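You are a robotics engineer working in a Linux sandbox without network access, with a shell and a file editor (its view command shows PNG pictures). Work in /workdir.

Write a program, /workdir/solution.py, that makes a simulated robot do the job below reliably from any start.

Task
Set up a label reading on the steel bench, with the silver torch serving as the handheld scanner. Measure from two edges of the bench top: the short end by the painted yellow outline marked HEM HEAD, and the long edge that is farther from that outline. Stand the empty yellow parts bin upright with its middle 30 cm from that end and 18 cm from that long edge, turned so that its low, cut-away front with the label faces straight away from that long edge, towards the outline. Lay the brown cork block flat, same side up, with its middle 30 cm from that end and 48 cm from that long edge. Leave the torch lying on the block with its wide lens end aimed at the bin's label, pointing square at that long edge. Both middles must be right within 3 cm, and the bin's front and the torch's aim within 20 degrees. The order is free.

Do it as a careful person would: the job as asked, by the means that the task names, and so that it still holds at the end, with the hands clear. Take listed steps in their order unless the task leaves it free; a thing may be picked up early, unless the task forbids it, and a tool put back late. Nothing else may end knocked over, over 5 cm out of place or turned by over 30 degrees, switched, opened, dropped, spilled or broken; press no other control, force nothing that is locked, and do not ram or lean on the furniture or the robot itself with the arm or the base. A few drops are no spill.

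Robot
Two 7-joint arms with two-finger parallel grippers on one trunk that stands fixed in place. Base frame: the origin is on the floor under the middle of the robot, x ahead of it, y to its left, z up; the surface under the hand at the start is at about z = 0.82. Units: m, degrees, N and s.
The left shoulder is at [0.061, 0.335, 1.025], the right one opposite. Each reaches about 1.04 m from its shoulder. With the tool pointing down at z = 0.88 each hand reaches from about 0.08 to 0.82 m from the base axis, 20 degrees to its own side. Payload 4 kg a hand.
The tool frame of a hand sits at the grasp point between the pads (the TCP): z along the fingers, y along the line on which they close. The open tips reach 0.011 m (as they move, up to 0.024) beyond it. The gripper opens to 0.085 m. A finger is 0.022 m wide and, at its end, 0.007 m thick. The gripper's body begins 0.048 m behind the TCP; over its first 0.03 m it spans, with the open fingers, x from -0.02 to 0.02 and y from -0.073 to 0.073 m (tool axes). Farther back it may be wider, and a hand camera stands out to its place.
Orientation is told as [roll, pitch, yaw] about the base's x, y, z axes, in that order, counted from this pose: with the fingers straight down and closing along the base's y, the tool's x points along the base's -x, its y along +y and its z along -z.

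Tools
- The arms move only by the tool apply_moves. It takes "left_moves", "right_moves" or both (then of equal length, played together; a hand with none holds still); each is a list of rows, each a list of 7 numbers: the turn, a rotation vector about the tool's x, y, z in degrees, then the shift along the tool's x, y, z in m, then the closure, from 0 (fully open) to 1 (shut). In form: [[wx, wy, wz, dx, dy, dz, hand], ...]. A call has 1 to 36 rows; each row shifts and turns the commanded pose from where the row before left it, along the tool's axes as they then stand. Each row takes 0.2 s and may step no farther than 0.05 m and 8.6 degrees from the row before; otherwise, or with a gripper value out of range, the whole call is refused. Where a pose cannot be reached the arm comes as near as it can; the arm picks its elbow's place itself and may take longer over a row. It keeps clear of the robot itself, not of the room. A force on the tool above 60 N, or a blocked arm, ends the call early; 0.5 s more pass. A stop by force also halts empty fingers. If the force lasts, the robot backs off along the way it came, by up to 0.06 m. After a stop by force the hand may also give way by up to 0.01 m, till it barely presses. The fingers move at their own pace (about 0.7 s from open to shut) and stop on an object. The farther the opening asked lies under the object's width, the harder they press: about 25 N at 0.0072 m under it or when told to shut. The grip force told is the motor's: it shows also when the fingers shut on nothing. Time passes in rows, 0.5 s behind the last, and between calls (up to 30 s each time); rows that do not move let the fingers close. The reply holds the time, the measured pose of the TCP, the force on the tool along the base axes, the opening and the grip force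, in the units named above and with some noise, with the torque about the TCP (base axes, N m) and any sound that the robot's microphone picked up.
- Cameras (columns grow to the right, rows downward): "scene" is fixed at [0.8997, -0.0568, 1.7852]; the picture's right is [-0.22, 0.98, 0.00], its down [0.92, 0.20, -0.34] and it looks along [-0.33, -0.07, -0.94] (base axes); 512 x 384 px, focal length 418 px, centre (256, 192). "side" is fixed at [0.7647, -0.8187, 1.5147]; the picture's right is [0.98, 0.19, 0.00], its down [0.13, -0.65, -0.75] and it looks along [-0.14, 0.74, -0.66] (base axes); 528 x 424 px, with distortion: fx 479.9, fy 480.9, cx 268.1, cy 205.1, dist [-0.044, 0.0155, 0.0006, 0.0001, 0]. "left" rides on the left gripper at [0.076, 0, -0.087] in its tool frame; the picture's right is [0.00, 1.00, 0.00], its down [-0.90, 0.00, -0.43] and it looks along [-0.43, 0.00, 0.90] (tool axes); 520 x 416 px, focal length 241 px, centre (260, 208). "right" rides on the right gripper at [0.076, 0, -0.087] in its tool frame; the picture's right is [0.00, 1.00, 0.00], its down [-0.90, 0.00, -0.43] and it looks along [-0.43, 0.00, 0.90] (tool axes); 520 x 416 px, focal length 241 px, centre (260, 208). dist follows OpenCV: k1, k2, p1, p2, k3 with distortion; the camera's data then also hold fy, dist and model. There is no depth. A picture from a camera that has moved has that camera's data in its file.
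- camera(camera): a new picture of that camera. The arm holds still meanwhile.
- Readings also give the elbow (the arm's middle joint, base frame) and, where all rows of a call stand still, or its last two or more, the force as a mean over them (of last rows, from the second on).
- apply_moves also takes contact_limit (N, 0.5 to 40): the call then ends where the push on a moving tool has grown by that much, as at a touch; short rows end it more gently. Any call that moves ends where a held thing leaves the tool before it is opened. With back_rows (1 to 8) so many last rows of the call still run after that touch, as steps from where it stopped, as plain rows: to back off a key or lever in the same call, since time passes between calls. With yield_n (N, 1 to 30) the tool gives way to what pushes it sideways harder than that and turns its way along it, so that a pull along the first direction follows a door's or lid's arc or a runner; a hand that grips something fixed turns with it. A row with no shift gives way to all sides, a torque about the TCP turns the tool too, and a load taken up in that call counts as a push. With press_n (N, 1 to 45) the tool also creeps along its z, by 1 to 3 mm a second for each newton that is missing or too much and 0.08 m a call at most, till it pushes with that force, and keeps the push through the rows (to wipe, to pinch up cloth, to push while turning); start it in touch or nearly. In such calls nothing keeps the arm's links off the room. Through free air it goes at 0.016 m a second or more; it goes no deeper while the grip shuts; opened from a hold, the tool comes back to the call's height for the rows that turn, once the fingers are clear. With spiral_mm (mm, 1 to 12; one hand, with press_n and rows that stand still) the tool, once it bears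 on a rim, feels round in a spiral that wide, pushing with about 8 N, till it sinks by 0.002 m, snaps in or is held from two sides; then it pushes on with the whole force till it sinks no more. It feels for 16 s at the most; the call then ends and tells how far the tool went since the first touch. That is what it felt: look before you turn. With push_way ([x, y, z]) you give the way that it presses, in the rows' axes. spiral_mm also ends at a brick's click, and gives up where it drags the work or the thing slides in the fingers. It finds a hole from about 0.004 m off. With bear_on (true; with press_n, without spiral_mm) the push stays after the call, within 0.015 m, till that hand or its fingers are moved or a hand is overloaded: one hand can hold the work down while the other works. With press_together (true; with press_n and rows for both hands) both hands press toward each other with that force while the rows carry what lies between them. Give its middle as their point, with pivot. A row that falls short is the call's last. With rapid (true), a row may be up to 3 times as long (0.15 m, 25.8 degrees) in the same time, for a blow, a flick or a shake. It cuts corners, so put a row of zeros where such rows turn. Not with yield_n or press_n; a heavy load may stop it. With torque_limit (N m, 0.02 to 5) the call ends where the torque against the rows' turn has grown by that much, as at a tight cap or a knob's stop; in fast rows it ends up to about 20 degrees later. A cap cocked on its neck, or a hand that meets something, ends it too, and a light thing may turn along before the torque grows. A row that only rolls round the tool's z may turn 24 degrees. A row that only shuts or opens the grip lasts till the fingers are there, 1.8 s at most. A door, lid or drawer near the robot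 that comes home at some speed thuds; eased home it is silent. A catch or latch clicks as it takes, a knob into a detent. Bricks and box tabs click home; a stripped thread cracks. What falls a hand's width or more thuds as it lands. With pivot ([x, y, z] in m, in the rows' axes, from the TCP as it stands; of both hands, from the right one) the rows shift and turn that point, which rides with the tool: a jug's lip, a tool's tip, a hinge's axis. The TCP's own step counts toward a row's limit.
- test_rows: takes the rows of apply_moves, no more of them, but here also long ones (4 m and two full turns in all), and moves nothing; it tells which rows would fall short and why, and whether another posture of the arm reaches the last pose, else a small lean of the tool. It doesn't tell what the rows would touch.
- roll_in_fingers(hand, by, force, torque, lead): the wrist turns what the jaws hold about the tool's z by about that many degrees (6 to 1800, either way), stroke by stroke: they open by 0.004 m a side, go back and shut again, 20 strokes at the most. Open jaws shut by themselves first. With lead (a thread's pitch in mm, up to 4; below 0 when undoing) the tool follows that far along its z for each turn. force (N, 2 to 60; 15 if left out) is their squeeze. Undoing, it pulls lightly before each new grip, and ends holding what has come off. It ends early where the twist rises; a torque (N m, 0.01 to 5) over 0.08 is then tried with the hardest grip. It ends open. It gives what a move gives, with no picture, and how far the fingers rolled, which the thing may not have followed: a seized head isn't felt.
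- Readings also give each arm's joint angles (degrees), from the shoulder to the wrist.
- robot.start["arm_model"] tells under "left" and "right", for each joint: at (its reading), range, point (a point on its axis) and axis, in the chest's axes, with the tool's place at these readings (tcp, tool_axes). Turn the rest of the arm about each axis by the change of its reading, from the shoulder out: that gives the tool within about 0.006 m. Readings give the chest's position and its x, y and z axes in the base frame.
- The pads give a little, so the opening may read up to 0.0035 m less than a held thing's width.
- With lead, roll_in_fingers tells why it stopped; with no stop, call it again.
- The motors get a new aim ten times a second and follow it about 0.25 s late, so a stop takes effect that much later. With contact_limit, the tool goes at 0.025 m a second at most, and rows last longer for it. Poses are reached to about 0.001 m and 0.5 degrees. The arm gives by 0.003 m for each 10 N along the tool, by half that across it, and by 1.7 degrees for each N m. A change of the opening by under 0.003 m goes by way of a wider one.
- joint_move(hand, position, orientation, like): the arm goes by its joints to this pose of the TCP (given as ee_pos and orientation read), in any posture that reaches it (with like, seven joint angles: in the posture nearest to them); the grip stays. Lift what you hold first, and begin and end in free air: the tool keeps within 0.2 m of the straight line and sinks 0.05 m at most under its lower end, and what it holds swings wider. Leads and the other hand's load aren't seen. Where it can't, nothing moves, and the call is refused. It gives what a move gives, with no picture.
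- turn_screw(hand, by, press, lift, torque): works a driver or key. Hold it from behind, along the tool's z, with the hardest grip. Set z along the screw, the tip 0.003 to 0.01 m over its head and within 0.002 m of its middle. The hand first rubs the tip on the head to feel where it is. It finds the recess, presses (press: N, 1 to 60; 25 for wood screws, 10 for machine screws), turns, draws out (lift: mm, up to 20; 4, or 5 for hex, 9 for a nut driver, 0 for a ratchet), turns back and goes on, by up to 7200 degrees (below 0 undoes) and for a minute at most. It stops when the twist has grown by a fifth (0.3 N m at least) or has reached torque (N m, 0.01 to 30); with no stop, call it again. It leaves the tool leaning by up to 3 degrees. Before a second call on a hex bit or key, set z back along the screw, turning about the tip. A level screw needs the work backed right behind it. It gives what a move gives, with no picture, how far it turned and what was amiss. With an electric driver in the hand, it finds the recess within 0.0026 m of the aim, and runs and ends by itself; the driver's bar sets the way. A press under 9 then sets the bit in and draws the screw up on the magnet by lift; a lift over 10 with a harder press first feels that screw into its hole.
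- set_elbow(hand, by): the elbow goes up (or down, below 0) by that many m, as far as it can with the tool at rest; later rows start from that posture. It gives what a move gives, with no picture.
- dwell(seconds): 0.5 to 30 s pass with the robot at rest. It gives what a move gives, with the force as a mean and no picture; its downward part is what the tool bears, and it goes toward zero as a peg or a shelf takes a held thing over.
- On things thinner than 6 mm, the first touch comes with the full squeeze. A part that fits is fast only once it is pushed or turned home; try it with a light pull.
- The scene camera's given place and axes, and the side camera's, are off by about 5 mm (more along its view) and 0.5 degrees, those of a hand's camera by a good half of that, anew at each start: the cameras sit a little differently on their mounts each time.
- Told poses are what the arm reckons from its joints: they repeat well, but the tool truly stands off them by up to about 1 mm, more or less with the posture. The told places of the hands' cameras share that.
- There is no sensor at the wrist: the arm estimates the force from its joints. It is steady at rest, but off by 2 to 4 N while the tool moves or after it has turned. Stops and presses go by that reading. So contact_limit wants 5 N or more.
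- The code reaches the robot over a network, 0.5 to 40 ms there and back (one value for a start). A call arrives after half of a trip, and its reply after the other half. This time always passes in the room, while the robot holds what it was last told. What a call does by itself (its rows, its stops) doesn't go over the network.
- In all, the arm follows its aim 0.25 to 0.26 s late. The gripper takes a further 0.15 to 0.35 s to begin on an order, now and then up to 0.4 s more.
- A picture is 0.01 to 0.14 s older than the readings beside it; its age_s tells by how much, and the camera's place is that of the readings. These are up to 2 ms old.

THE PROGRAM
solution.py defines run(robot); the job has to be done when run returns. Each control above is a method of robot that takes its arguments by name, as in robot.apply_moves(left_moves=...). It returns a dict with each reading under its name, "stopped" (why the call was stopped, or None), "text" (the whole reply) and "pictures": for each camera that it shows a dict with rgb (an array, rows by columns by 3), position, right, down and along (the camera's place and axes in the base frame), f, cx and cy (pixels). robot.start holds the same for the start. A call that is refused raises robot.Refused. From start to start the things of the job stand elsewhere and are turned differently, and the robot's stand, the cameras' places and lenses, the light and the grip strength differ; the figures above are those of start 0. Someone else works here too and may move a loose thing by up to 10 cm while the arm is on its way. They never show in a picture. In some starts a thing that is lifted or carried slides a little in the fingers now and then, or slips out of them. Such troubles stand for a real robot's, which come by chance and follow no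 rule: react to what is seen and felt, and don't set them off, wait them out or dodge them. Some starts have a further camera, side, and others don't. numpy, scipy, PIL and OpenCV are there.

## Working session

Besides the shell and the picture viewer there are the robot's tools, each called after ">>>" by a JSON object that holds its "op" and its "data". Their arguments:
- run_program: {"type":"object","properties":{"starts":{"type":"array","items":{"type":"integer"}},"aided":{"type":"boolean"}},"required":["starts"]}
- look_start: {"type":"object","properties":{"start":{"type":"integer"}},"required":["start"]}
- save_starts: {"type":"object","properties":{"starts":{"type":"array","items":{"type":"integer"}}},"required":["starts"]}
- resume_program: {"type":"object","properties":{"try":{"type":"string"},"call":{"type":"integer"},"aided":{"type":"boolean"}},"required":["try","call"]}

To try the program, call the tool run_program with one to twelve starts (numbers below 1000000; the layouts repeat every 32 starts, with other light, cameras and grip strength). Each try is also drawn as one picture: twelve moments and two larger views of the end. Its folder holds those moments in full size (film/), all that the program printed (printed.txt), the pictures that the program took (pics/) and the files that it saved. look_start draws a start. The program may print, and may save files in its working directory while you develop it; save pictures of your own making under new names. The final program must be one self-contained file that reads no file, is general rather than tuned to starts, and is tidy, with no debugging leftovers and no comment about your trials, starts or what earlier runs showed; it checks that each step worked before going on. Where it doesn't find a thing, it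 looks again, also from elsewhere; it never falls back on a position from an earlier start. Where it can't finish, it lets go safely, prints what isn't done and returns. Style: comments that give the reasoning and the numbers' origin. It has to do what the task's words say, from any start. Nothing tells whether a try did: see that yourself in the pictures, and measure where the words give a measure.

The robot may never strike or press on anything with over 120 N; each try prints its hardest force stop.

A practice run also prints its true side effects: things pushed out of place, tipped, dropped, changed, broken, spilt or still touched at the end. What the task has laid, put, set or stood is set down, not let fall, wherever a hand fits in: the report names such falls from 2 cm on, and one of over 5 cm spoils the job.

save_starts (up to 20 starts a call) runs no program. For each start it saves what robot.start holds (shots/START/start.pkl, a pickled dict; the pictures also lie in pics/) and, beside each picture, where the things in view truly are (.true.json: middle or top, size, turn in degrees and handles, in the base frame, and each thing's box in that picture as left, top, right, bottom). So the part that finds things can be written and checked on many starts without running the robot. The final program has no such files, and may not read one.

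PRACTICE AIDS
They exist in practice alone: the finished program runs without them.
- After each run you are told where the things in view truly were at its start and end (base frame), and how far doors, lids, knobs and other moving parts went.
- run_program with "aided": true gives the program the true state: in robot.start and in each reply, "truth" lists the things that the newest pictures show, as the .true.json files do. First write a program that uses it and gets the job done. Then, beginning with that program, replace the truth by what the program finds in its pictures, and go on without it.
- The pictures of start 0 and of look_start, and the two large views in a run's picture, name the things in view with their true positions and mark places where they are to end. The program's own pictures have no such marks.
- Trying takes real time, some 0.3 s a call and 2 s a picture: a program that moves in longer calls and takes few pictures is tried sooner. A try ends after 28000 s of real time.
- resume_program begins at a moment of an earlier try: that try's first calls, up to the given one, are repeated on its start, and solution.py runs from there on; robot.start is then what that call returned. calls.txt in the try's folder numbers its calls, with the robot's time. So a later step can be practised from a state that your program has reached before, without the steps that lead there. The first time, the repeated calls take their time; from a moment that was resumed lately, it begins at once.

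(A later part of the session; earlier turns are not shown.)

View /tmp/m.png

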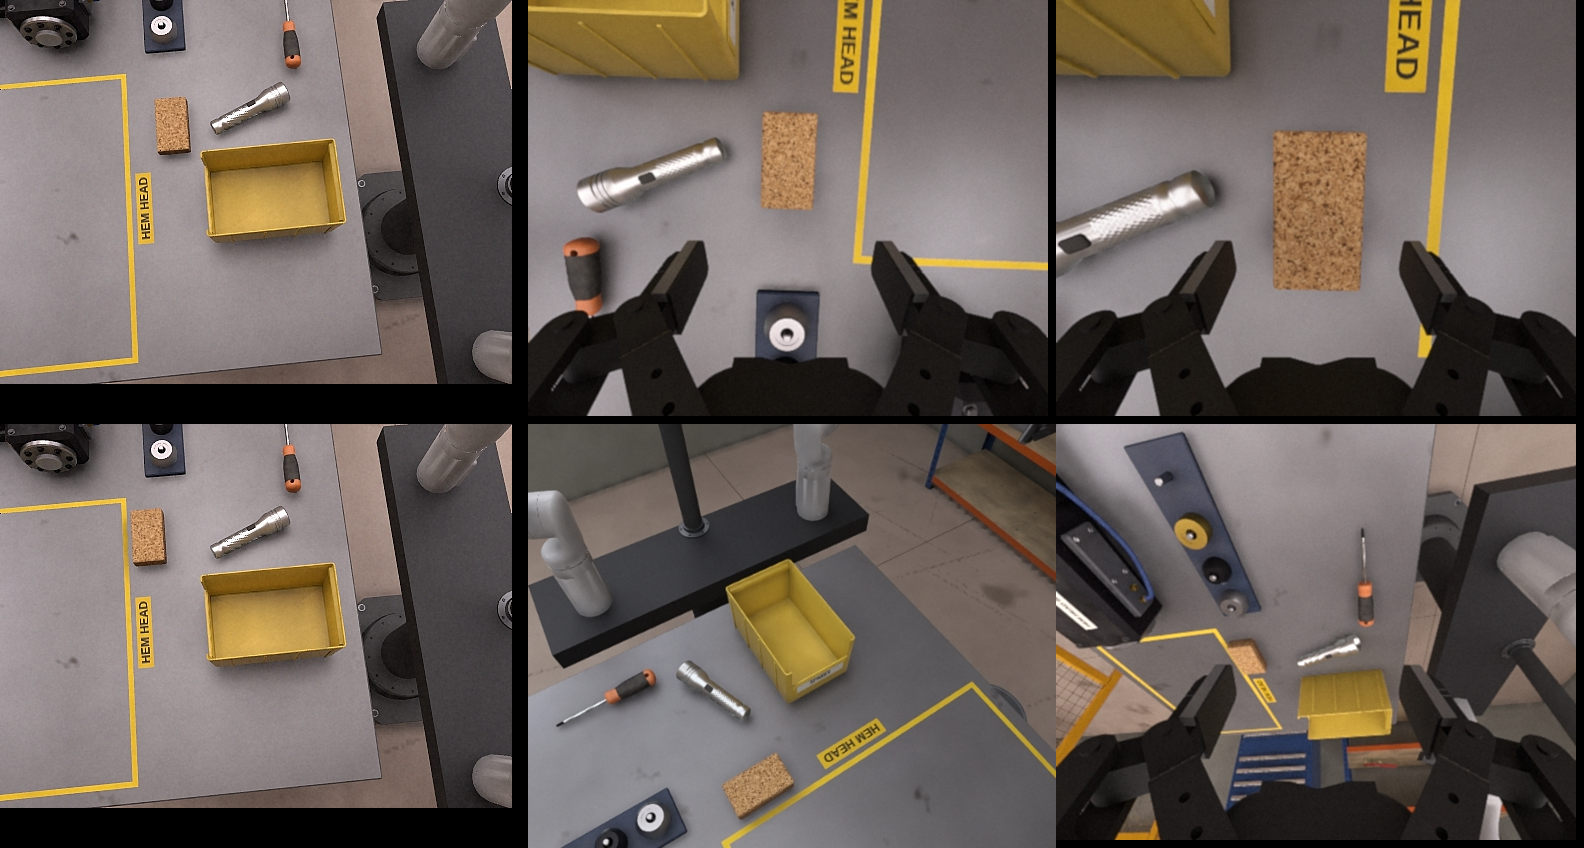

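```bash
cd /workdir; sed -n 1,560p solution.py
```

```text
"""Set up a label reading: stand the parts bin, lay the cork block, lay the torch on the block.

The program works in rounds. It looks at the bench, picks the first thing that is not where the
task wants it, moves that thing, and looks again, until all three are seen in place. A thing that
somebody moves, or that slips from the fingers, is thereby found anew and taken again.

Poses of things are 4 x 4 matrices in the base frame. Lengths are in m and angles in radians.
"""
import contextlib
import functools
import itertools
from dataclasses import dataclass

import cv2
import numpy as np
from scipy import ndimage
from scipy.spatial.transform import Rotation

DEG = np.pi / 180
SIDES = ('left', 'right')
BENCH_Z = 0.82              # height of the bench top, from the robot's description

# The task's measures.
FROM_END = 0.30
BIN_FROM_EDGE = 0.18
BLOCK_FROM_EDGE = 0.48


class GiveUp(Exception):
    """The job cannot be finished; the message tells why."""


class Setback(Exception):
    """A step did not work out; the program looks again and plans anew."""


# ------------------------------------------------------------------------------------------------
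# Geometry
# ------------------------------------------------------------------------------------------------

def wrap(angle):
    return (angle + np.pi) % (2 * np.pi) - np.pi


def frame(x=0.0, y=0.0, z=0.0, yaw=0.0, pitch=0.0):
    """The pose at (x, y, z) that is turned by pitch about y, then by yaw about z."""
    cy, sy, cp, sp = np.cos(yaw), np.sin(yaw), np.cos(pitch), np.sin(pitch)
    return np.array([[cy * cp, -sy, cy * sp, x], [sy * cp, cy, sy * sp, y],
                     [-sp, 0, cp, z], [0, 0, 0, 1]])


def heading(pose):
    return np.arctan2(pose[1, 0], pose[0, 0])


def apply(pose, points):
    return points @ pose[:3, :3].T + pose[:3, 3]


def apart(a, b):
    """How far two poses are from each other, seen from above."""
    return np.hypot(*(a[:2, 3] - b[:2, 3]))


def box(xs, ys, zs):
    return np.array(list(itertools.product(xs, ys, zs)), float)


def skin(corners, spacing=0.012):
    """Points all over a solid whose eight corners are given in the order of box()."""
    counts = [max(2, int(np.linalg.norm(corners[k] - corners[0]) / spacing) + 2) for k in (4, 2, 1)]
    shares = box(*[np.linspace(0, 1, n) for n in counts])
    shares = shares[((shares == 0) | (shares == 1)).any(axis=1)]
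    unit = box((0, 1), (0, 1), (0, 1))
    return np.prod(1 - np.abs(shares[:, None] - unit), axis=2) @ corners


# ------------------------------------------------------------------------------------------------
# Shapes of the things and of the hand, measured on close pictures
# ------------------------------------------------------------------------------------------------

@dataclass(eq=False)
class Thing:
    """Its frame is under its middle, with x along its length, towards its front or lens."""
    name: str
    size: tuple             # length, width, height
    parts: list             # convex pieces that together make its outline
    surface: str            # the View attribute that marks its pixels
    symmetry: float         # the turn after which it looks the same again
    thickness: float        # between the pads, where it is gripped


def bin_parts():
    """Floor, back, the front that is cut down to 0.065, the sides and the two front posts."""
    x, y, top = 0.116, 0.0735, 0.124
    parts = [box((-x, x), (-y, y), (0,)), box((-x,), (-y, y), (0, top)),
             box((x,), (-y, y), (0, 0.065))]
    for side in (-1, 1):
        parts += [box((-x, x), (side * y,), (0, top)),
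                  box((x,), (side * y, side * (y - 0.012)), (0, top))]
    return parts


# Along the torch as it lies: x, height of its axis, radius. Tail, neck, back of the head, lens.
TORCH_RINGS = ((-0.083, 0.0145, 0.0145), (0.018, 0.020, 0.0145),
               (0.045, 0.021, 0.021), (0.083, 0.023, 0.0215))


def torch_parts():
    turn = np.arange(12) * 30 * DEG
    rings = [np.column_stack([np.full(12, x), r * np.cos(turn), z + r * np.sin(turn)])
             for x, z, r in TORCH_RINGS]
    return [np.vstack(pair) for pair in zip(rings, rings[1:])]


BIN = Thing('bin', (0.235, 0.15, 0.125), bin_parts(), 'yellow', 2 * np.pi, 0.003)
BLOCK = Thing('block', (0.11, 0.062, 0.03), [box((-0.055, 0.055), (-0.031, 0.031), (0, 0.03))],
              'cork', np.pi, 0.062)
TORCH = Thing('torch', (0.167, 0.044, 0.044), torch_parts(), 'metal', 2 * np.pi, 0.03)
THINGS = (BIN, BLOCK, TORCH)
BIN_LABEL = box((0.1175,), (-0.052, 0.052), (0.032, 0.058))


def turned(thing, a, b):
    """The angle between two poses of a thing, not counting a turn that leaves it the same."""
    angle = (heading(a) - heading(b)) % thing.symmetry
    return min(angle, thing.symmetry - angle)


def on_block(pose):
    return pose[2, 3] > BENCH_Z + BLOCK.size[2] / 2


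FULL_GAP = 0.0853           # what the open gripper reads
WRIST_TO_TCP = 0.31         # from the arm model


def tip_reach(gap):
    """How far the fingertips stand beyond the TCP: 0.024 shut, 0.011 open, on 0.057 m links."""
    return 0.0245 - 0.057 + np.sqrt(0.057 ** 2 - (gap / 2 - 0.0057) ** 2)


def finger_parts(gap):
    """Pad, knuckle, inner link and outer link of both fingers, in the tool frame."""
    half, tip = gap / 2, tip_reach(gap)
    inner = box((-0.019, 0.019), (0.008, 0.028), (-0.08, tip - 0.042))
    inner[1::2, 1] = (half, half + 0.016) * 2
    outer = box((-0.009, 0.009), (0.03, 0.072), (-0.07, tip - 0.042))
    outer[1::2, 1] = (half + 0.016, half + 0.033) * 2
    finger = [box((-0.011, 0.011), (half, half + 0.013), (tip - 0.038, tip)),
              box((-0.014, 0.014), (half, half + 0.032), (tip - 0.05, tip - 0.039)), inner, outer]
    return finger + [part * (1, -1, 1) for part in finger]


PALM = box((-0.02, 0.02), (-0.038, 0.038), (-0.095, -0.047))
HAND_BACK = [box((-0.02, 0.02), (-0.072, 0.072), (-0.095, -0.07)),      # cranks of the fingers
             box((-0.056, 0.038), (-0.038, 0.038), (-0.13, -0.078)),    # body and cable box
             box((0.038, 0.10), (-0.025, 0.025), (-0.125, -0.078)),     # camera
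             box((-0.04, 0.085), (-0.047, 0.047), (-0.165, -0.13)),     # the wrist's collar
             box((-0.042, 0.042), (-0.042, 0.042), (-0.35, -0.165))]    # wrist


def tool_pose(readings, side):
    pose = frame(*readings[side + '_ee_pos'])
    turn = Rotation.from_euler('xyz', readings[side + '_orientation'], degrees=True)
    pose[:3, :3] = turn.as_matrix() @ np.diag([-1.0, 1, -1])
    return pose


def shoulder(side):
    return np.array([0.06, 0.33 if side == 'left' else -0.33, 1.025])


# ------------------------------------------------------------------------------------------------
# Seeing
# ------------------------------------------------------------------------------------------------

# Matches (see Witness). The cameras' errors cost a thing in full view up to a quarter of its match.
PLAIN = 0.72                # the thing, beyond doubt
FOUND = 0.55                # enough to measure it where it is expected
GLIMPSED = 0.4              # enough to bear out a known pose from afar, or when it is half hidden


def disc(radius):
    size = 2 * max(1, int(round(radius))) + 1
    return cv2.getStructuringElement(cv2.MORPH_ELLIPSE, (size, size))


def morph(mask, operation, radius):
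    return cv2.morphologyEx(mask.astype(np.uint8), operation, disc(radius)) > 0


def plane(xs, ys, z):
    return box(xs, ys, (z,)).reshape(len(xs), len(ys), 3)


def fill_hull(mask, pixels, value=1):
    corners = cv2.convexHull((np.clip(pixels, -5000, 5000) * 16).astype(np.int32))
    cv2.fillConvexPoly(mask, corners, value, shift=4)


class View:
    """One picture: its camera, and what kind of surface each pixel shows."""

    def __init__(self, name, picture, readings):
        self.name = name
        self.position = np.array(picture['position'], float)
        self.axes = np.array([picture['right'], picture['down'], picture['along']], float)
        self.focal = np.array([picture['f'], picture.get('fy', picture['f'])])
        self.centre = np.array([picture['cx'], picture['cy']]) - 0.5
        self.radial = picture['dist'][:2] if 'dist' in picture else None
        self.shape = picture['rgb'].shape[:2]
        self.on_hand = name in SIDES
        self.clear = ~self._robot_mask(readings)
        self.faithful = self.clear & (picture['rgb'].max(axis=2) < 250)     # no channel is clipped
        self._classify(np.asarray(picture['rgb'], np.float32))

    def project(self, points):
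        local = (points - self.position) @ self.axes.T
        flat = local[..., :2] / np.maximum(local[..., 2:], 1e-3)
        if self.radial is not None:
            square = np.minimum((flat ** 2).sum(axis=-1, keepdims=True), 1.0)
            flat = flat * (1 + self.radial[0] * square + self.radial[1] * square ** 2)
        return flat * self.focal + self.centre

    def sample(self, image, grid):
        """The image's values at a 2-D array of points in space; 0 outside the picture."""
        pixels = np.clip(self.project(grid), -10, 2000).astype(np.float32)
        return cv2.remap(image.astype(np.float32), pixels[..., 0], pixels[..., 1], cv2.INTER_LINEAR)

    def error(self, point):
        """Fixed cameras are off by 5 mm and 0.5 degrees, hand cameras by a good half of that."""
        distance = np.linalg.norm(point - self.position)
        return np.hypot(0.005, 0.5 * DEG * distance) * (0.6 if self.on_hand else 1.0)

    def scale(self, point):
        """Pixels for each metre at that point."""
        return self.focal[0] / max(0.08, (point - self.position) @ self.axes[2])

    def doubt(self, point):
        """How far a place on the bench may be misjudged: that error and 2 px, seen aslant."""
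        ray = self.position - point
        return (self.error(point) + 2 / self.scale(point)) * np.linalg.norm(ray) / ray[2]

    def _robot_mask(self, readings):
        mask = np.zeros(self.shape, np.uint8)
        ball = box(*[(-1, 0, 1)] * 3)
        ball *= 0.06 / np.maximum(1, np.linalg.norm(ball, axis=1, keepdims=True))   # arm's radius
        for side in SIDES:
            tool = tool_pose(readings, side)
            parts = finger_parts(readings[side + '_finger_gap']) + [PALM]
            parts = [apply(tool, part) for part in parts + (HAND_BACK if side != self.name else [])]
            joints = [shoulder(side) - (0, 0, 0.28), shoulder(side), readings[side + '_elbow'],
                      apply(tool, np.array([0, 0, -WRIST_TO_TCP]))]
            for start, end in zip(joints, joints[1:]):
                knots = np.linspace(start, end, 5)
                parts += [np.vstack([a + ball, b + ball]) for a, b in zip(knots, knots[1:])]
            for part in parts:
                if ((part - self.position) @ self.axes[2]).min() > 0.01:
                    fill_hull(mask, self.project(part))
        return morph(mask, cv2.MORPH_DILATE, 5)

    def _bench_pixels(self, tones):
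        """Pixels that mostly show bare bench, and the pixels for each metre there."""
        rows, columns = np.indices(self.shape)
        rays = np.dstack([(columns - self.centre[0]) / self.focal[0],
                          (rows - self.centre[1]) / self.focal[1], np.ones(self.shape)]) @ self.axes
        depth = (BENCH_Z - self.position[2]) / np.minimum(rays[..., 2], -1e-3)
        spots = self.position + rays * depth[..., None]
        # Most of what lies ahead of the robot, and is neither dark nor vivid, is the bench.
        plain = self.faithful & (tones[..., 1] < 0.25) & (tones[..., 2] > np.log(50))
        bench = plain & (np.abs(spots[..., 0] - 0.65) < 0.35) & (np.abs(spots[..., 1] + 0.2) < 0.42)
        if bench.sum() < 3000:      # nothing to judge the colours by: the picture tells nothing
            self.clear[:] = self.faithful[:] = False
            bench = ~self.clear
        return bench, self.focal[0] / np.median(depth[bench])

    def _classify(self, rgb):
        """Sort pixels by log(R/G), log(G/B) and log(G), each counted from the bench's own.

        That takes out the camera's colour cast and exposure. The two ratios are then about
        (0.11, 0.10) for the floor, (0.23, 0.39) for cork, (0.17, 0.87) for the yellow of bin and
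        paint, and (0.46, 0.40) for orange tool handles; the limits lie between these.
        """
        logs = np.log(cv2.GaussianBlur(rgb, (0, 0), 0.8) + 4)
        tones = np.dstack([logs[..., 0] - logs[..., 1], logs[..., 1] - logs[..., 2], logs[..., 1]])
        bench, scale = self._bench_pixels(tones)
        red, yellow, light = cv2.split(tones - np.median(tones[bench], axis=0))
        # In glare, red is the first channel to clip; in a dim camera from about 210 on. There it
        # is taken to be no less than cork would have with that much yellow.
        glare = logs > np.log(210)
        red = np.where(glare[..., 0], np.maximum(red, np.clip(0.6 * yellow, 0, 0.23)), red)

        self.yellow = (yellow > 0.42) & (red < 0.4 * yellow) & (red > 0)
        self.cork = (yellow > 0.22) & (red > 0.42 * yellow) & (red < 0.9 * yellow)
        smooth_red = cv2.GaussianBlur(red, (0, 0), 1.0)
        self.floor = (smooth_red > 0.055) & (yellow < 0.22)
        grey = (np.abs(smooth_red) < 0.055) & (np.abs(yellow) < 0.12)
        # Sheen and the lens's dark corners shade the bench, so brightness is counted locally.
        weight = (grey & (light > -0.6) & self.clear).astype(np.float32)
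        light = light - cv2.blur(light * weight, (91, 91)) / (cv2.blur(weight, (91, 91)) + 0.01)
        self.dark = light < -0.55
        self.steel = grey & ~self.dark

        # The torch is as grey as the bench, but full of sharp glints, which soft shadows lack.
        # Its pixels lie among fine detail, near a glint, and away from what is coloured or black.
        detail = np.abs(light - cv2.GaussianBlur(light, (0, 0), 1.5))
        sharp = detail > max(0.025, 6 * np.median(detail[bench]))       # well over the grain
        self.bare = grey & (light > -0.25) & ~sharp
        coloured = morph(self.yellow | self.cork | (red > 0.25), cv2.MORPH_OPEN, 0.003 * scale)
        black = morph(self.dark, cv2.MORPH_OPEN, 0.008 * scale)         # wider than its switch
        other = morph(coloured | black, cv2.MORPH_DILATE, 3) | ~self.clear
        edges = morph(other, cv2.MORPH_DILATE, 1) | self.dark
        busy = morph(sharp & ~edges, cv2.MORPH_CLOSE, 0.013 * scale)
        glints = morph(busy & ~other & ((light > 0.18) | glare[..., 1]), cv2.MORPH_OPEN, 1)
        near_glint = ndimage.distance_transform_edt(~glints) < 0.04 * scale
        # Where it lies on the block, it is simply what fills the gap between two strips of cork.
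        bridged = morph(morph(self.cork, cv2.MORPH_OPEN, 1), cv2.MORPH_CLOSE, 0.03 * scale)
        # Filling in also covers narrow strips of bench beside it, which are told by being dull.
        dull = morph(grey & ~sharp & (light < 0.1), cv2.MORPH_OPEN, max(3, 0.004 * scale))
        self.metal = near_glint & ~dull & (morph(busy, cv2.MORPH_ERODE, 1) & ~other
                                           | bridged & ~self.cork & ~self.yellow)

    def sideways_error(self, tool, gap):
        """The two black fingers mirror each other about the tool's middle, wherever it seems to be.

        Gives the share of their faces that does not mirror, and where along y that middle is.
        """
        across, along = np.arange(-150, 151) * 0.0005, tip_reach(gap) - np.arange(1, 23) * 0.002
        faces = box((0.011,), across, along).reshape(len(across), len(along), 3)

        def mismatch(shift):
            dark = self.sample(self.dark, apply(tool, faces + (0, shift, 0)))
            return (np.abs(dark - dark[::-1]).sum() + 1) / (dark.sum() + 1)

        return min((mismatch(shift), shift) for shift in np.arange(-16, 17) * 0.0005)

    def outline(self, thing, pose):
        mask = np.zeros(self.shape, np.uint8)
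        for part in thing.parts:
            fill_hull(mask, self.project(apply(pose, part)))
        return mask > 0


class Witness:
    """What one picture says for or against poses of one thing near a guess."""

    def __init__(self, view, thing, guess, others):
        self.view, self.thing = view, thing
        self.points = np.vstack(thing.parts)
        self.cuts = np.cumsum([len(part) for part in thing.parts])[:-1]
        reach = thing.size[0] / 2 + 0.07
        room = guess[:3, 3] + box((-reach, reach), (-reach, reach), (0, thing.size[2]))
        pixels = view.project(room)
        self.low, high = [np.clip(limit, 0, view.shape[::-1]).astype(int)
                          for limit in (pixels.min(axis=0), pixels.max(axis=0))]
        self.votes = votes(view, thing, others)[self.low[1]:high[1], self.low[0]:high[0]].copy()
        self.scale = view.scale(guess[:3, 3])
        self.trust = view.doubt(guess[:3, 3]) ** -2

    def draw(self, pose):
        mask = np.zeros(self.votes.shape, np.uint8)
        for pixels in np.split(self.view.project(apply(pose, self.points)) - self.low, self.cuts):
            fill_hull(mask, pixels)
        if self.thing is BIN and (self.view.position - pose[:3, 3]) @ pose[:3, 0] > BIN_LABEL[0, 0]:
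            fill_hull(mask, self.view.project(apply(pose, BIN_LABEL)) - self.low, 0)
        return mask

    def score(self, pose):
        """The area inside the outline that looks like the thing, less the area that does not."""
        mask = self.draw(pose)
        return cv2.mean(self.votes, mask)[0] * cv2.countNonZero(mask) * self.trust / self.scale ** 2

    def match(self, pose):
        """How well the outline is filled and its surround empty (1 at best); the share in view."""
        mask = self.draw(pose)
        top = pose[:3, 3] + (0, 0, self.thing.size[2])      # there a camera's error shows most
        away = cv2.distanceTransform(1 - mask, cv2.DIST_L2, 3) / self.view.scale(top)
        known = self.votes != 0
        inside, around = known & (mask > 0), known & (away > 0.006) & (away < 0.02)
        if inside.sum() < 30 or around.sum() < 30:
            return 0.0, 0.0
        share = inside.sum() / self.scale ** 2 / (self.thing.size[0] * self.thing.size[1])
        if self.thing is BLOCK:
            share *= 2          # the torch may cover the other half
        return (self.votes[inside] > 0).mean() - (self.votes[around] > 0).mean(), min(1.0, share)


def votes(view, thing, others):
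    """For each pixel: 1 if it looks like the thing, -1 if not, 0 if the thing may be hidden."""
    own = getattr(view, thing.surface)
    hidden = ~view.clear
    if BIN in others:
        hidden |= view.outline(BIN, others[BIN]) & ~own
    if thing is BLOCK:
        hidden |= morph(view.metal, cv2.MORPH_DILATE, 4) & ~own
    if thing is TORCH:      # beside the bin, one flank mirrors its yellow
        hidden |= morph(view.yellow, cv2.MORPH_DILATE, 3) & ~own
    return np.where(own, 1, -1).astype(np.float32) * ~hidden


def climb(score, steps, rounds):
    """The offsets, starting from none, with the highest score; the steps halve in each round."""
    moves = np.vstack([np.diag(steps), -np.diag(steps)])
    best = np.zeros(len(steps))
    top = score(best)
    for _ in range(rounds):
        for _ in range(8):
            before = top
            for move in moves:
                value = score(best + move)
                if value > top:
                    best, top = best + move, value
            if top == before:
                break
        moves = moves / 2
    return best, top


@dataclass
class Sighting:
    pose: np.ndarray
    score: float
    match: float

    def merit(self):
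        return self.score * self.match


def testify(views, thing, guess, others):
    witnesses = [Witness(view, thing, guess, others) for view in views]
    return [witness for witness in witnesses if np.count_nonzero(witness.votes) > 100]


def judge(witnesses, pose):
    if not witnesses:
        return Sighting(pose, 0.0, 0.0)
    matches, shares = np.array([witness.match(pose) for witness in witnesses]).T
    weights = shares * [witness.trust for witness in witnesses]
    # A glimpse of a part counts for less than a full view.
    match = matches @ weights / max(weights.sum(), 1.0) * min(1.0, np.sqrt(shares.sum()))
    return Sighting(pose, max(0.0, sum(witness.score(pose) for witness in witnesses)), match)


def fit(views, thing, guess, others, bias=0.0):
    """Slide and turn a resting thing from a guess to match the pictures.

    It is taken to face the other way if that scores higher by more than the share given as bias.
    """
    witnesses = testify(views, thing, guess, others)

    def refine(start, step, rounds):
        def pose(offset):
            return start @ frame(offset[0], offset[1], yaw=offset[2])
        offset, top = climb(lambda offset: sum(w.score(pose(offset)) for w in witnesses),
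                            (step, step, 2 * step / thing.size[0]), rounds)
        return pose(offset), top

    rough, _ = refine(guess, 0.008, 2)
    best, top = refine(rough, 0.004, 3)
    if thing.symmetry > np.pi:
        reverse, score = refine(rough @ frame(yaw=np.pi), 0.004, 3)
        if score - top > bias * abs(top):
            best = reverse
    return judge(witnesses, best)


def fit_resting(views, thing, guess, others, bias=0.0):
    """Fit a thing on the bench or, if it is the torch and its barrel is over the block, on that."""
    def at(height):
        start = frame(*guess[:2, 3], BENCH_Z + height, heading(guess))
        return fit(views, thing, start, others, bias)

    def over_block(sighting):
        barrel = apply(np.linalg.inv(others[BLOCK]) @ sighting.pose,
                       box((-0.05, -0.025, 0), (0,), (0,)))
        return (np.abs(barrel[:, :2]) < np.array(BLOCK.size[:2]) / 2).all(axis=1).any()

    low = at(0)
    if thing is TORCH and BLOCK in others and apart(guess, others[BLOCK]) < 0.1:
        high = at(BLOCK.size[2])
        if over_block(high) and (over_block(low) or high.merit() > low.merit()):
            return high
    return low


def fit_held(views, thing, guess, spot):
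    """Fit a gripped thing: between the pads it can only slide, and swing about the grip's spot."""
    witnesses = testify(views, thing, guess, {})

    def pose(offset):
        swing = frame(*spot, pitch=offset[2]) @ frame(*np.negative(spot))
        return guess @ frame(offset[0], 0, offset[1]) @ swing

    offset, _ = climb(lambda offset: sum(w.score(pose(offset)) for w in witnesses),
                      (0.004, 0.004, 4 * DEG), 3)
    return judge(witnesses, pose(offset))


def search(views, thing, bench, others, spot=None):
    """Look for a thing all over the bench before the robot, or within 0.2 m of a spot.

    The pictures are laid into one map from above, the thing's footprint is tried at each place
    and turn, and the best few places are fitted properly.
    """
    cell = 0.005
    grid = plane(np.arange(0.15, 1.05, cell), np.arange(-0.62, 0.62, cell), BENCH_Z + 0.02)
    total = sum(view.sample(votes(view, thing, others), grid) for view in views)
    total /= np.maximum(1.5, sum(view.sample(view.clear, grid) for view in views))
    half = np.array(thing.size[:2]) / 2 * (1, 0.75 if thing is TORCH else 1)    # its mean width
    span = np.arange(-int(np.hypot(*half + 0.025) / cell), int(np.hypot(*half + 0.025) / cell) + 1)
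    offsets = plane(span * cell, span * cell, 0)
    turns = np.arange(0, 180, 10) * DEG
    scores = []
    for turn in turns:
        beyond = (np.abs(apply(frame(yaw=-turn), offsets)[..., :2]) - half).max(axis=2)
        inside, around = beyond <= 0, (beyond > 0.005) & (beyond < 0.025)
        scores.append(cv2.filter2D(total, -1, inside / inside.sum() - around / around.sum() / 2))
    scores = np.array(scores)
    peaks = np.where(bench.margin(grid) > 0.015, scores.max(axis=0), -9)
    if spot is not None:
        peaks[np.linalg.norm(grid - spot, axis=2) > 0.2] = -9
    best, highest = None, peaks.max()
    for _ in range(3):
        at = np.unravel_index(peaks.argmax(), peaks.shape)
        if best and peaks[at] < 0.5 * highest:
            break
        guess = frame(*grid[at][:2], BENCH_Z, turns[scores[:, at[0], at[1]].argmax()])
        sighting = fit_resting(views, thing, guess, others)
        if not best or sighting.merit() > best.merit():
            best = sighting
        peaks[np.linalg.norm(grid - grid[at], axis=2) < 0.08] = -9
    return best


class Bench:
    """The corner of the bench top from which the task measures.

    The robot stands at the long edge that is away from the painted outline, with the outline's
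    short end to its left. In the corner's frame the top is where x > 0 and y < 0.
    """

    def __init__(self, views):
        """Find the square corner that takes in the most steel and the least floor."""
        rough = max((self._best_corner(views, turn * DEG, 0.01) for turn in range(-24, 25, 3)),
                    key=lambda found: found[0])[1]
        turns = heading(rough) + np.arange(-2, 2.1, 0.5) * DEG
        self.corner = max((self._best_corner(views, turn, 0.003) for turn in turns),
                          key=lambda found: found[0])[1]

    @staticmethod
    def _best_corner(views, turn, cell):
        middle = frame(0.45, 0.0, BENCH_Z, turn)
        span = np.arange(-0.6, 0.6, cell)
        local = plane(span, span, 0)
        grid = apply(middle, local)
        total = sum(view.sample((1.0 * view.steel - view.floor - view.dark) * view.faithful, grid)
                    / view.doubt(middle[:3, 3]) for view in views)
        total *= np.linalg.norm(local, axis=2) < 0.6        # the same ground for every turn
        sums = total[::-1].cumsum(axis=0)[::-1].cumsum(axis=1)
```

```bash
cd /workdir; sed -n 560,1000p solution.py
```

```text
        sums = total[::-1].cumsum(axis=0)[::-1].cumsum(axis=1)
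        i, j = np.unravel_index(sums.argmax(), sums.shape)
        return sums[i, j], middle @ frame(span[i] - cell / 2, span[j] + cell / 2)

    def confirmed(self, views):
        """Steel gives way to floor across both edges, and the painted outline lies as it should."""
        def share(surface, from_edge, from_end):
            grid = apply(self.corner, plane(np.arange(*from_edge, 0.005),
                                            -np.arange(*from_end, 0.005), 0))
            seen = sum(view.sample(view.clear, grid).sum() for view in views)
            return sum(view.sample(getattr(view, surface) & view.clear, grid).sum()
                       for view in views) / max(seen, 1.0)

        inside, outside, along = (0.01, 0.035), (-0.035, -0.01), (0.02, 0.45)
        return (share('steel', inside, along) - share('steel', outside, along) > 0.3
                and share('steel', along, inside) - share('steel', along, outside) > 0.3
                and share('yellow', (0.42, 0.8), (0, 0.65)) > 0.015)

    def place(self, from_edge, from_end, yaw=0.0):
        """A pose on the top; with yaw 0 it faces straight away from the long edge."""
        return self.corner @ frame(from_edge, -from_end, yaw=yaw)

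    def margin(self, points):
        """How far the points lie inside the two edges."""
        local = apply(np.linalg.inv(self.corner), points)
        return np.minimum(local[..., 0], -local[..., 1])


# ------------------------------------------------------------------------------------------------
# Planning
#
# A stance is a hand pose (x, y, z, yaw, lean) with the fingers closing along a level line. Yaw is
# the way the hand's camera side faces; with lean the fingers point that way too, which carries
# them beyond the reach of an upright hand. All three things are gripped across their length, so
# the hand may lean along that length and still meet them squarely.
# ------------------------------------------------------------------------------------------------

UPPER_ARM, FOREARM = 0.421, 0.314       # from the arm model
LONGEST_REACH = 0.72                    # shoulder to wrist, with the elbow still bent by 23 degrees
LEANS = np.array([0, 10, -10, 18, -18, 25, 31, 37]) * DEG
TRAVEL_Z = BENCH_Z + 0.20               # an empty hand passes well over the bin here
# The torch lies back from the block's middle, so that its head bears on the cork.
TORCH_SETBACK = 0.008


@dataclass
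class Margins:
    """What a plan keeps in reserve. The map that it goes by is good to about 0.01."""
    heights: tuple          # at which a thing may be carried; the lower, the shorter any fall
    on_the_way: float       # room beside the hand and what it carries
    aside: float            # room round a thing that is set down for a while
    dragged: float          # room round a thing after a drag
    grip_cost: float        # the most that its next grip may cost (see Grip.cost)


# 0.045 takes the torch over the block, 0.065 over a torch, 0.15 anything over the bin.
AMPLE = Margins((0.02, 0.045), 0.03, 0.045, 0.025, 3.2)
TIGHT = Margins((0.02, 0.045, 0.065, 0.10, 0.15), 0.018, 0.025, 0.004, np.inf)


def stance_pose(stance):
    return frame(*stance[:4], pitch=-stance[4]) @ np.diag([1.0, -1, -1, 1])


def raised(stance, by):
    return stance + (0, 0, by, 0, 0)


def backed(stance, rise):
    """The stance drawn back along the fingers until it is that much higher."""
    return stance - np.append(stance_pose(stance)[:3, 2], (0, 0)) * rise / np.cos(stance[4])


def hovering(stance):
    """Above the stance, at travel height and far enough for the camera to see a whole thing."""
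    return backed(stance, max(0.14, TRAVEL_Z - stance[2]))


def arm_angles(side, stance):
    """With the elbow up: shoulder-to-wrist length, bend of joint 6, twist of joint 7, bearing."""
    pose = stance_pose(stance)
    wrist = pose[:3, 3] - WRIST_TO_TCP * pose[:3, 2] - shoulder(side)
    length, bearing = np.linalg.norm(wrist), np.arctan2(wrist[1], wrist[0])
    cosine = (length ** 2 + FOREARM ** 2 - UPPER_ARM ** 2) / (2 * length * FOREARM)
    slope = np.arcsin(wrist[2] / length) - np.arccos(np.clip(cosine, -1, 1))
    forearm = frame(yaw=bearing, pitch=-slope)[:3, 0] @ pose[:3, :3]
    return length, np.arccos(forearm[2]), np.arctan2(forearm[1], forearm[0]), bearing


def reaches(side, stance):
    """The joints end at 117 (bend) and 175 degrees (twist); a straight wrist is singular."""
    length, bend, twist, _ = arm_angles(side, stance)
    return 0.29 < length < LONGEST_REACH and 15 * DEG < bend < 110 * DEG and abs(twist) < 145 * DEG


def unwound(side, stance):
    """The stance with its yaw counted so that turning to it stays within joint 7's range."""
    _, _, twist, bearing = arm_angles(side, stance)
    return np.array([*stance[:3], bearing + twist + wrap(stance[3] - bearing - twist), stance[4]])


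def between(start, end, shift=0.015, turn=8 * DEG):
    change = end - start
    steps = max(np.linalg.norm(change[:3]) / shift, np.linalg.norm(change[3:]) / turn)
    return np.linspace(start, end, int(steps) + 2)


@functools.cache
def hand_points(gap):
    return np.vstack([skin(part) for part in finger_parts(gap)]
                     + [skin(part, 0.025) for part in HAND_BACK + [PALM]])


@functools.cache
def thing_points(thing):
    if thing is TORCH:
        return np.vstack([np.vstack(np.linspace(*np.split(part, 2), 8)) for part in thing.parts])
    length, width, height = thing.size
    return skin(box((-length / 2, length / 2), (-width / 2, width / 2), (0, height)), 0.015)


MAP_CELL = 0.004
MAP = plane(np.arange(0.1, 1.15, MAP_CELL), np.arange(-0.85, 0.65, MAP_CELL), BENCH_Z)


def footprint(thing, pose):
    mask = np.zeros(MAP.shape[:2], np.uint8)
    for part in thing.parts:
        fill_hull(mask, (apply(pose, part) - MAP[0, 0])[:, 1::-1] / MAP_CELL)
    return mask > 0


def map_clutter(views, bench, poses):
    """Heights, on the map, of everything on the bench that is not a thing of the job.

    What lies steadily is hardly taller than it is wide. Of that room, whatever a camera sees
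    bare bench through is cut away.
    """
    ground, solid = np.zeros((2, *MAP.shape[:2]), bool)
    bare = []
    for view in views:
        middle = bench.place(0.3, 0.5)[:3, 3]
        slack = view.error(middle) * view.scale(middle)
        known = view.clear.copy()
        for thing, pose in poses.items():
            known &= ~morph(view.outline(thing, pose), cv2.MORPH_DILATE, 2 * slack)
        flat = (view.steel | view.yellow | view.floor) & ~view.dark
        foreign = morph(~flat & known, cv2.MORPH_OPEN, 2)       # drops the fringes of paint
        solid |= view.sample(foreign, MAP + (0, 0, 0.015)) > 0.5
        foreign = morph(foreign | view.metal & known, cv2.MORPH_CLOSE, 0.02 * view.scale(middle))
        ground |= view.sample(foreign, MAP + (0, 0, 0.015)) > 0.5
        paint = morph(view.yellow, cv2.MORPH_DILATE, 4)
        bare.append(known & morph((view.bare | paint) & ~foreign, cv2.MORPH_ERODE, slack))

    def seen_through(level):
        return np.any([view.sample(mask, MAP + (0, 0, level)) > 0.5
                       for view, mask in zip(views, bare)], axis=0)

    ground &= ~seen_through(0.015) & (bench.margin(MAP) > 0.015)
    ground = morph(ndimage.binary_fill_holes(ground), cv2.MORPH_OPEN, 1)
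    labels, count = ndimage.label(ground)
    radii = ndimage.maximum(ndimage.distance_transform_edt(ground), labels, np.arange(count + 1))
    limit = 2 * MAP_CELL * radii[labels]
    # A narrow patch of nothing but glints is a reflection or lettering.
    ground = ndimage.binary_propagation(ground & (solid | (limit > 0.04)), mask=ground)
    heights = 0.03 * ground     # all counts as high as a tool's handle at the least
    for level in np.arange(0.035, 0.17, 0.015):
        ground &= (limit > level) & ~seen_through(level)
        heights[ground] = level + 0.01
    return heights


class Obstacles:
    """Tells how far points are, sideways, from anything that stands up to their height."""
    LAYER = 0.005
    HEADROOM = 0.006

    def __init__(self, clutter, things_and_poses):
        self.heights = clutter.copy()
        for thing, pose in things_and_poses:
            top = pose[2, 3] - BENCH_Z + thing.size[2]
            self.heights = np.maximum(self.heights, top * footprint(thing, pose))
        self.distances = np.array([
            cv2.distanceTransform((self.heights <= level + 1e-4).astype(np.uint8), cv2.DIST_L2, 5)
            for level in np.arange(0, 0.2, self.LAYER)]) * MAP_CELL

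    def room(self, points):
        cells = np.column_stack([(points[:, 2] - BENCH_Z - self.HEADROOM) // self.LAYER,
                                 np.round((points - MAP[0, 0])[:, :2] / MAP_CELL)])
        cells = np.clip(cells, 0, np.array(self.distances.shape) - 1).astype(int)
        return min(0.1, self.distances[tuple(cells.T)].min())

    def room_for_thing(self, thing, pose):
        return self.room(apply(pose, thing_points(thing)))

    def room_for_hand(self, stance, gap):
        """The least room on the hand's way down to the stance."""
        return min(self.room(apply(stance_pose(backed(stance, rise)), hand_points(gap)))
                   for rise in (0, 0.02, 0.05, 0.09, 0.13))


@dataclass(frozen=True)
class Grip:
    """A way to hold a thing."""
    thing: Thing
    side: str
    spot: tuple             # the point of the thing that comes between the pads
    tips: float             # height of the fingers' lowest corner over the thing's underside
    turn: float             # 0 with the camera towards the thing's front, else pi
    lean: float
    gap: float              # the opening with which the hand comes and goes

    def stance(self, pose):
        depth = self.spot[2] - self.tips - 0.011 * abs(np.sin(self.lean))   # half a finger's width
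        stance = np.array([*apply(pose, np.array(self.spot)), heading(pose) + self.turn, self.lean])
        rise = tip_reach(self.thing.thickness) * np.cos(self.lean) - depth
        return unwound(self.side, backed(stance, rise))

    def cost(self, pose, obstacles):
        """How awkward the grip is with the thing at that pose; infinite if it cannot be had."""
        stance = self.stance(pose)
        if not all(reaches(self.side, s) for s in (raised(stance, 0.03), stance, hovering(stance))):
            return np.inf
        room = obstacles.room_for_hand(stance, self.gap)
        if room < MAP_CELL:
            return np.inf
        length, _, twist, _ = arm_angles(self.side, stance)
        play = (self.gap - self.thing.thickness) / 2
        return (abs(self.lean) + 0.2 * twist ** 2 + 20 * max(0, length - 0.69)
                + 0.02 / min(room, 0.03) + 0.015 / play)


def all_grips(thing):
    """Grips about the middle of the length, so that the thing hangs level.

    The bin is pinched by a side wall with the whole pads, the torch just behind its switch. The
    narrower openings are for tight places.
    """
    spots, tips, gaps = {
        BIN: ([(0, 0.0725, 0.107), (0, -0.0725, 0.107)], 0.086, [0.05]),
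        BLOCK: ([(0, 0, 0.018)], 0.005, [FULL_GAP, 0.076]),
        TORCH: ([(-0.021, 0, 0.018)], 0.0055, [0.06, 0.045])}[thing]
    return [Grip(thing, side, spot, tips, turn, lean, gap) for side, spot, turn, lean, gap
            in itertools.product(SIDES, spots, (0, np.pi), LEANS, gaps)]


def usable(grips, pose, obstacles):
    costs = {grip: grip.cost(pose, obstacles) for grip in grips}
    return {grip: cost for grip, cost in costs.items() if cost < np.inf}


@dataclass
class Step:
    """One move of a thing: carried along the route, or, with no grip, dragged along it."""
    thing: Thing
    side: str
    gap: float
    start: np.ndarray       # the stance in which the hand meets the thing
    route: list
    target: np.ndarray
    grip: Grip = None

    def follow(self, motion):
        """Let the step's beginning, or all of a drag, go along with a level motion of the thing."""
        def moved(stance):
            return np.array([*apply(motion, stance[:3]), stance[3] + heading(motion), stance[4]])

        count = 1 if self.grip else len(self.route)
        self.start = moved(self.start)
        self.route[:count] = map(moved, self.route[:count])


class Planner:
    def __init__(self, bench, clutter, poses, margins=AMPLE):
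        self.bench, self.clutter, self.poses, self.margins = bench, clutter, poses, margins

    def goal(self, thing):
        if thing is BIN:
            return self.bench.place(BIN_FROM_EDGE, FROM_END)
        # The block lies along the line of aim, as a bed for the torch.
        bed = self.bench.place(BLOCK_FROM_EDGE, FROM_END)
        if thing is BLOCK:
            return bed
        if BLOCK in self.poses and self.in_place(BLOCK):
            bed[:2, 3] = self.poses[BLOCK][:2, 3]
        return bed @ frame(TORCH_SETBACK, 0, BLOCK.size[2], np.pi)

    def in_place(self, thing):
        """Within under half of the task's 3 cm and 20 degrees; the rest is for measuring errors."""
        off = np.linalg.inv(self.goal(thing)) @ self.poses[thing]
        near = np.hypot(*off[:2, 3]) < 0.013 and abs(off[2, 3]) < 0.01
        return near and turned(thing, off, frame()) < (25 if thing is BLOCK else 10) * DEG

    def pending(self):
        return [thing for thing in THINGS if not self.in_place(thing)]

    def without(self, *things):
        kept = {thing: pose for thing, pose in self.poses.items() if thing not in things}
        return Planner(self.bench, self.clutter, kept, self.margins)

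    def after(self, thing, pose):
        return Planner(self.bench, self.clutter, {**self.poses, thing: pose}, self.margins)

    def obstacles(self, *but):
        return Obstacles(self.clutter, self.without(*but).poses.items())

    def next_step(self, begun=None):
        """The step that brings on the first thing that is not in place, or makes room for it.

        A step that is begun keeps its grip and target if it can. An extra step is preferred to
        tight margins, and those to moving a thing that is already in place.
        """
        if begun and begun.grip:
            obstacles = self.obstacles(begun.thing)
            grips = usable([begun.grip], self.poses[begun.thing], obstacles)
            step = self.transfer(begun.thing, grips, begun.target, obstacles)
            if step and step.route[0][2] < begun.route[0][2] + 0.005:
                return step
        thing, *loose = self.pending()
        others = [other for other in THINGS if other is not thing]
        for margins, movable in ((AMPLE, loose), (TIGHT, loose), (TIGHT, others)):
            planner = Planner(self.bench, self.clutter, self.poses, margins)
            step = planner.advance(thing) or planner.make_room(thing, movable[::-1])
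            if step:
                return step
        raise Setback(f'there is no clear way to move the {thing.name}')

    def make_room(self, thing, movable):
        """Find which other things of the job keep this one from moving, and move one of them."""
        for count in (1, 2):
            wishes = [(blockers, self.without(*blockers).advance(thing))
                      for blockers in itertools.combinations(movable, count)]
            wishes = [(blocker, wish) for blockers, wish in wishes if wish for blocker in blockers]
            for blocker, wish in wishes:
                held = np.linalg.inv(stance_pose(wish.route[0])) @ self.poses[thing]
                swept = [(thing, stance_pose(stance) @ held)
                         for leg in zip(wish.route, wish.route[1:]) for stance in between(*leg)]
                onward = blocker is BLOCK and not self.in_place(BLOCK) and self.goal_free(BLOCK)
                step = ((onward and self.direct(BLOCK)) or next(self.asides(blocker, swept), None)
                        or self.drag(blocker, thing) or self.drag(blocker, blocker))
                if step:
                    return step
            if wishes:
                break
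        return None

    def advance(self, thing):
        """Straight to the goal; else to a spot for a better grip; else to any grip at all."""
        if not self.goal_free(thing):
            return None
        return self.direct(thing) or self.regrip(thing) or self.drag(thing, thing)

    def regrip(self, thing):
        for step in itertools.islice(self.asides(thing, []), 4):
            if self.after(thing, step.target).direct(thing):
                return step
        return None

    def goal_free(self, thing):
        return self.may_rest(thing, self.goal(thing), self.obstacles(thing), 0.015)

    def may_rest(self, thing, pose, obstacles, room):
        """There is room for it, and it would not keep the fingers from a thing that comes later."""
        if obstacles.room_for_thing(thing, frame(z=0.008) @ pose) < room:
            return False
        for other in THINGS[THINGS.index(thing) + 1:]:
            if other in self.poses and apart(pose, self.poses[other]) < 0.3:
                placed, gone = self.after(thing, pose), self.without(thing)
                if not placed.grips_now(other) and gone.grips_now(other):
                    return False
        return True

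    def stacked(self, thing):
        return thing is not BIN and TORCH in self.poses and on_block(self.poses[TORCH])

    def grips_now(self, thing):
        if thing is BLOCK and self.stacked(thing):
            return {}
        return usable(all_grips(thing), self.poses[thing], self.obstacles(thing))

    def least_cost(self, thing):
        return min(self.grips_now(thing).values(), default=np.inf)

    def direct(self, thing):
        return self.transfer(thing, self.grips_now(thing), self.goal(thing), self.obstacles(thing))

    def transfer(self, thing, grips, target, obstacles):
        """The best of the grips that also serves at the target and has a route there."""
        targets = [target @ frame(yaw=turn) for turn in np.arange(0, 2 * np.pi, thing.symmetry)]
        options = [(grips[grip] + cost, grip, pose) for pose in targets
                   for grip, cost in usable(grips, pose, obstacles).items()]
        options.sort(key=lambda option: option[0])
        for height, (_, grip, pose) in itertools.product(self.margins.heights, options[:4]):
            route = self.route(grip, pose, height, obstacles)
            if route:
                start = grip.stance(self.poses[thing])
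                return Step(thing, grip.side, grip.gap, start, route, pose, grip)
        return None

    def route(self, grip, target, height, obstacles):
        """The shortest clear way at this height over the bench, with one bend at the most."""
        thing, origin = grip.thing, self.poses[grip.thing]
        lifts = BENCH_Z + height - np.array([origin[2, 3], target[2, 3]])
        if min(lifts) < 0.012:
            return None
        if on_block(origin):    # one end may be down on the bench, and must clear the block too
            lifts += 0.02
        start, end = raised(grip.stance(origin), lifts[0]), raised(grip.stance(target), lifts[1])
        held = np.linalg.inv(stance_pose(grip.stance(origin))) @ origin
        points = np.vstack([hand_points(thing.thickness), apply(held, thing_points(thing))])
        ends = [(stance, obstacles.room(apply(stance_pose(stance), points)) - MAP_CELL)
                for stance in (start, end)]

        def free(stance):
            # The full room cannot be asked for close to an end that has less.
            need = min(self.margins.on_the_way,
                       *[room + 0.15 * np.linalg.norm(stance[:2] - at[:2]) for at, room in ends])
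            pose = stance_pose(stance)
            return (reaches(grip.side, stance) and self.bench.margin((pose @ held)[:3, 3]) > 0.03
                    and obstacles.room(apply(pose, points)) >= max(need, MAP_CELL))

        if not free(end):       # the start is not tested: the thing may lie against another
            return None
        bends = [(start + end) / 2]
        for x, y, share in box(*[np.arange(-0.24, 0.25, 0.06)] * 2, (0.5, 0, 1)):
            bends.append(bends[0] + (x, y, 0, (share - 0.5) * (end[3] - start[3]), 0))
        bends.sort(key=lambda bend: round(sum(np.hypot(*(bend - at)[:2]) for at, _ in ends), 3))
        for bend in bends:
            if all(free(stance) for at, _ in ends for stance in between(bend, at)[:-1]):
                return [start, bend, end]
        return None

    def asides(self, thing, reserved):
        """Steps to free spots, least detour first, where some grip also serves at the goal."""
        obstacles, origin, goal = self.obstacles(thing), self.poses[thing], self.goal(thing)
        grips = self.grips_now(thing)
        # The spot must also be clear once the things before this one stand at their goals.
        earlier = [(other, self.goal(other)) for other in THINGS[:THINGS.index(thing)]]
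        onward = usable(all_grips(thing), goal, Obstacles(self.clutter, earlier))
        if not grips or not onward:
            return
```

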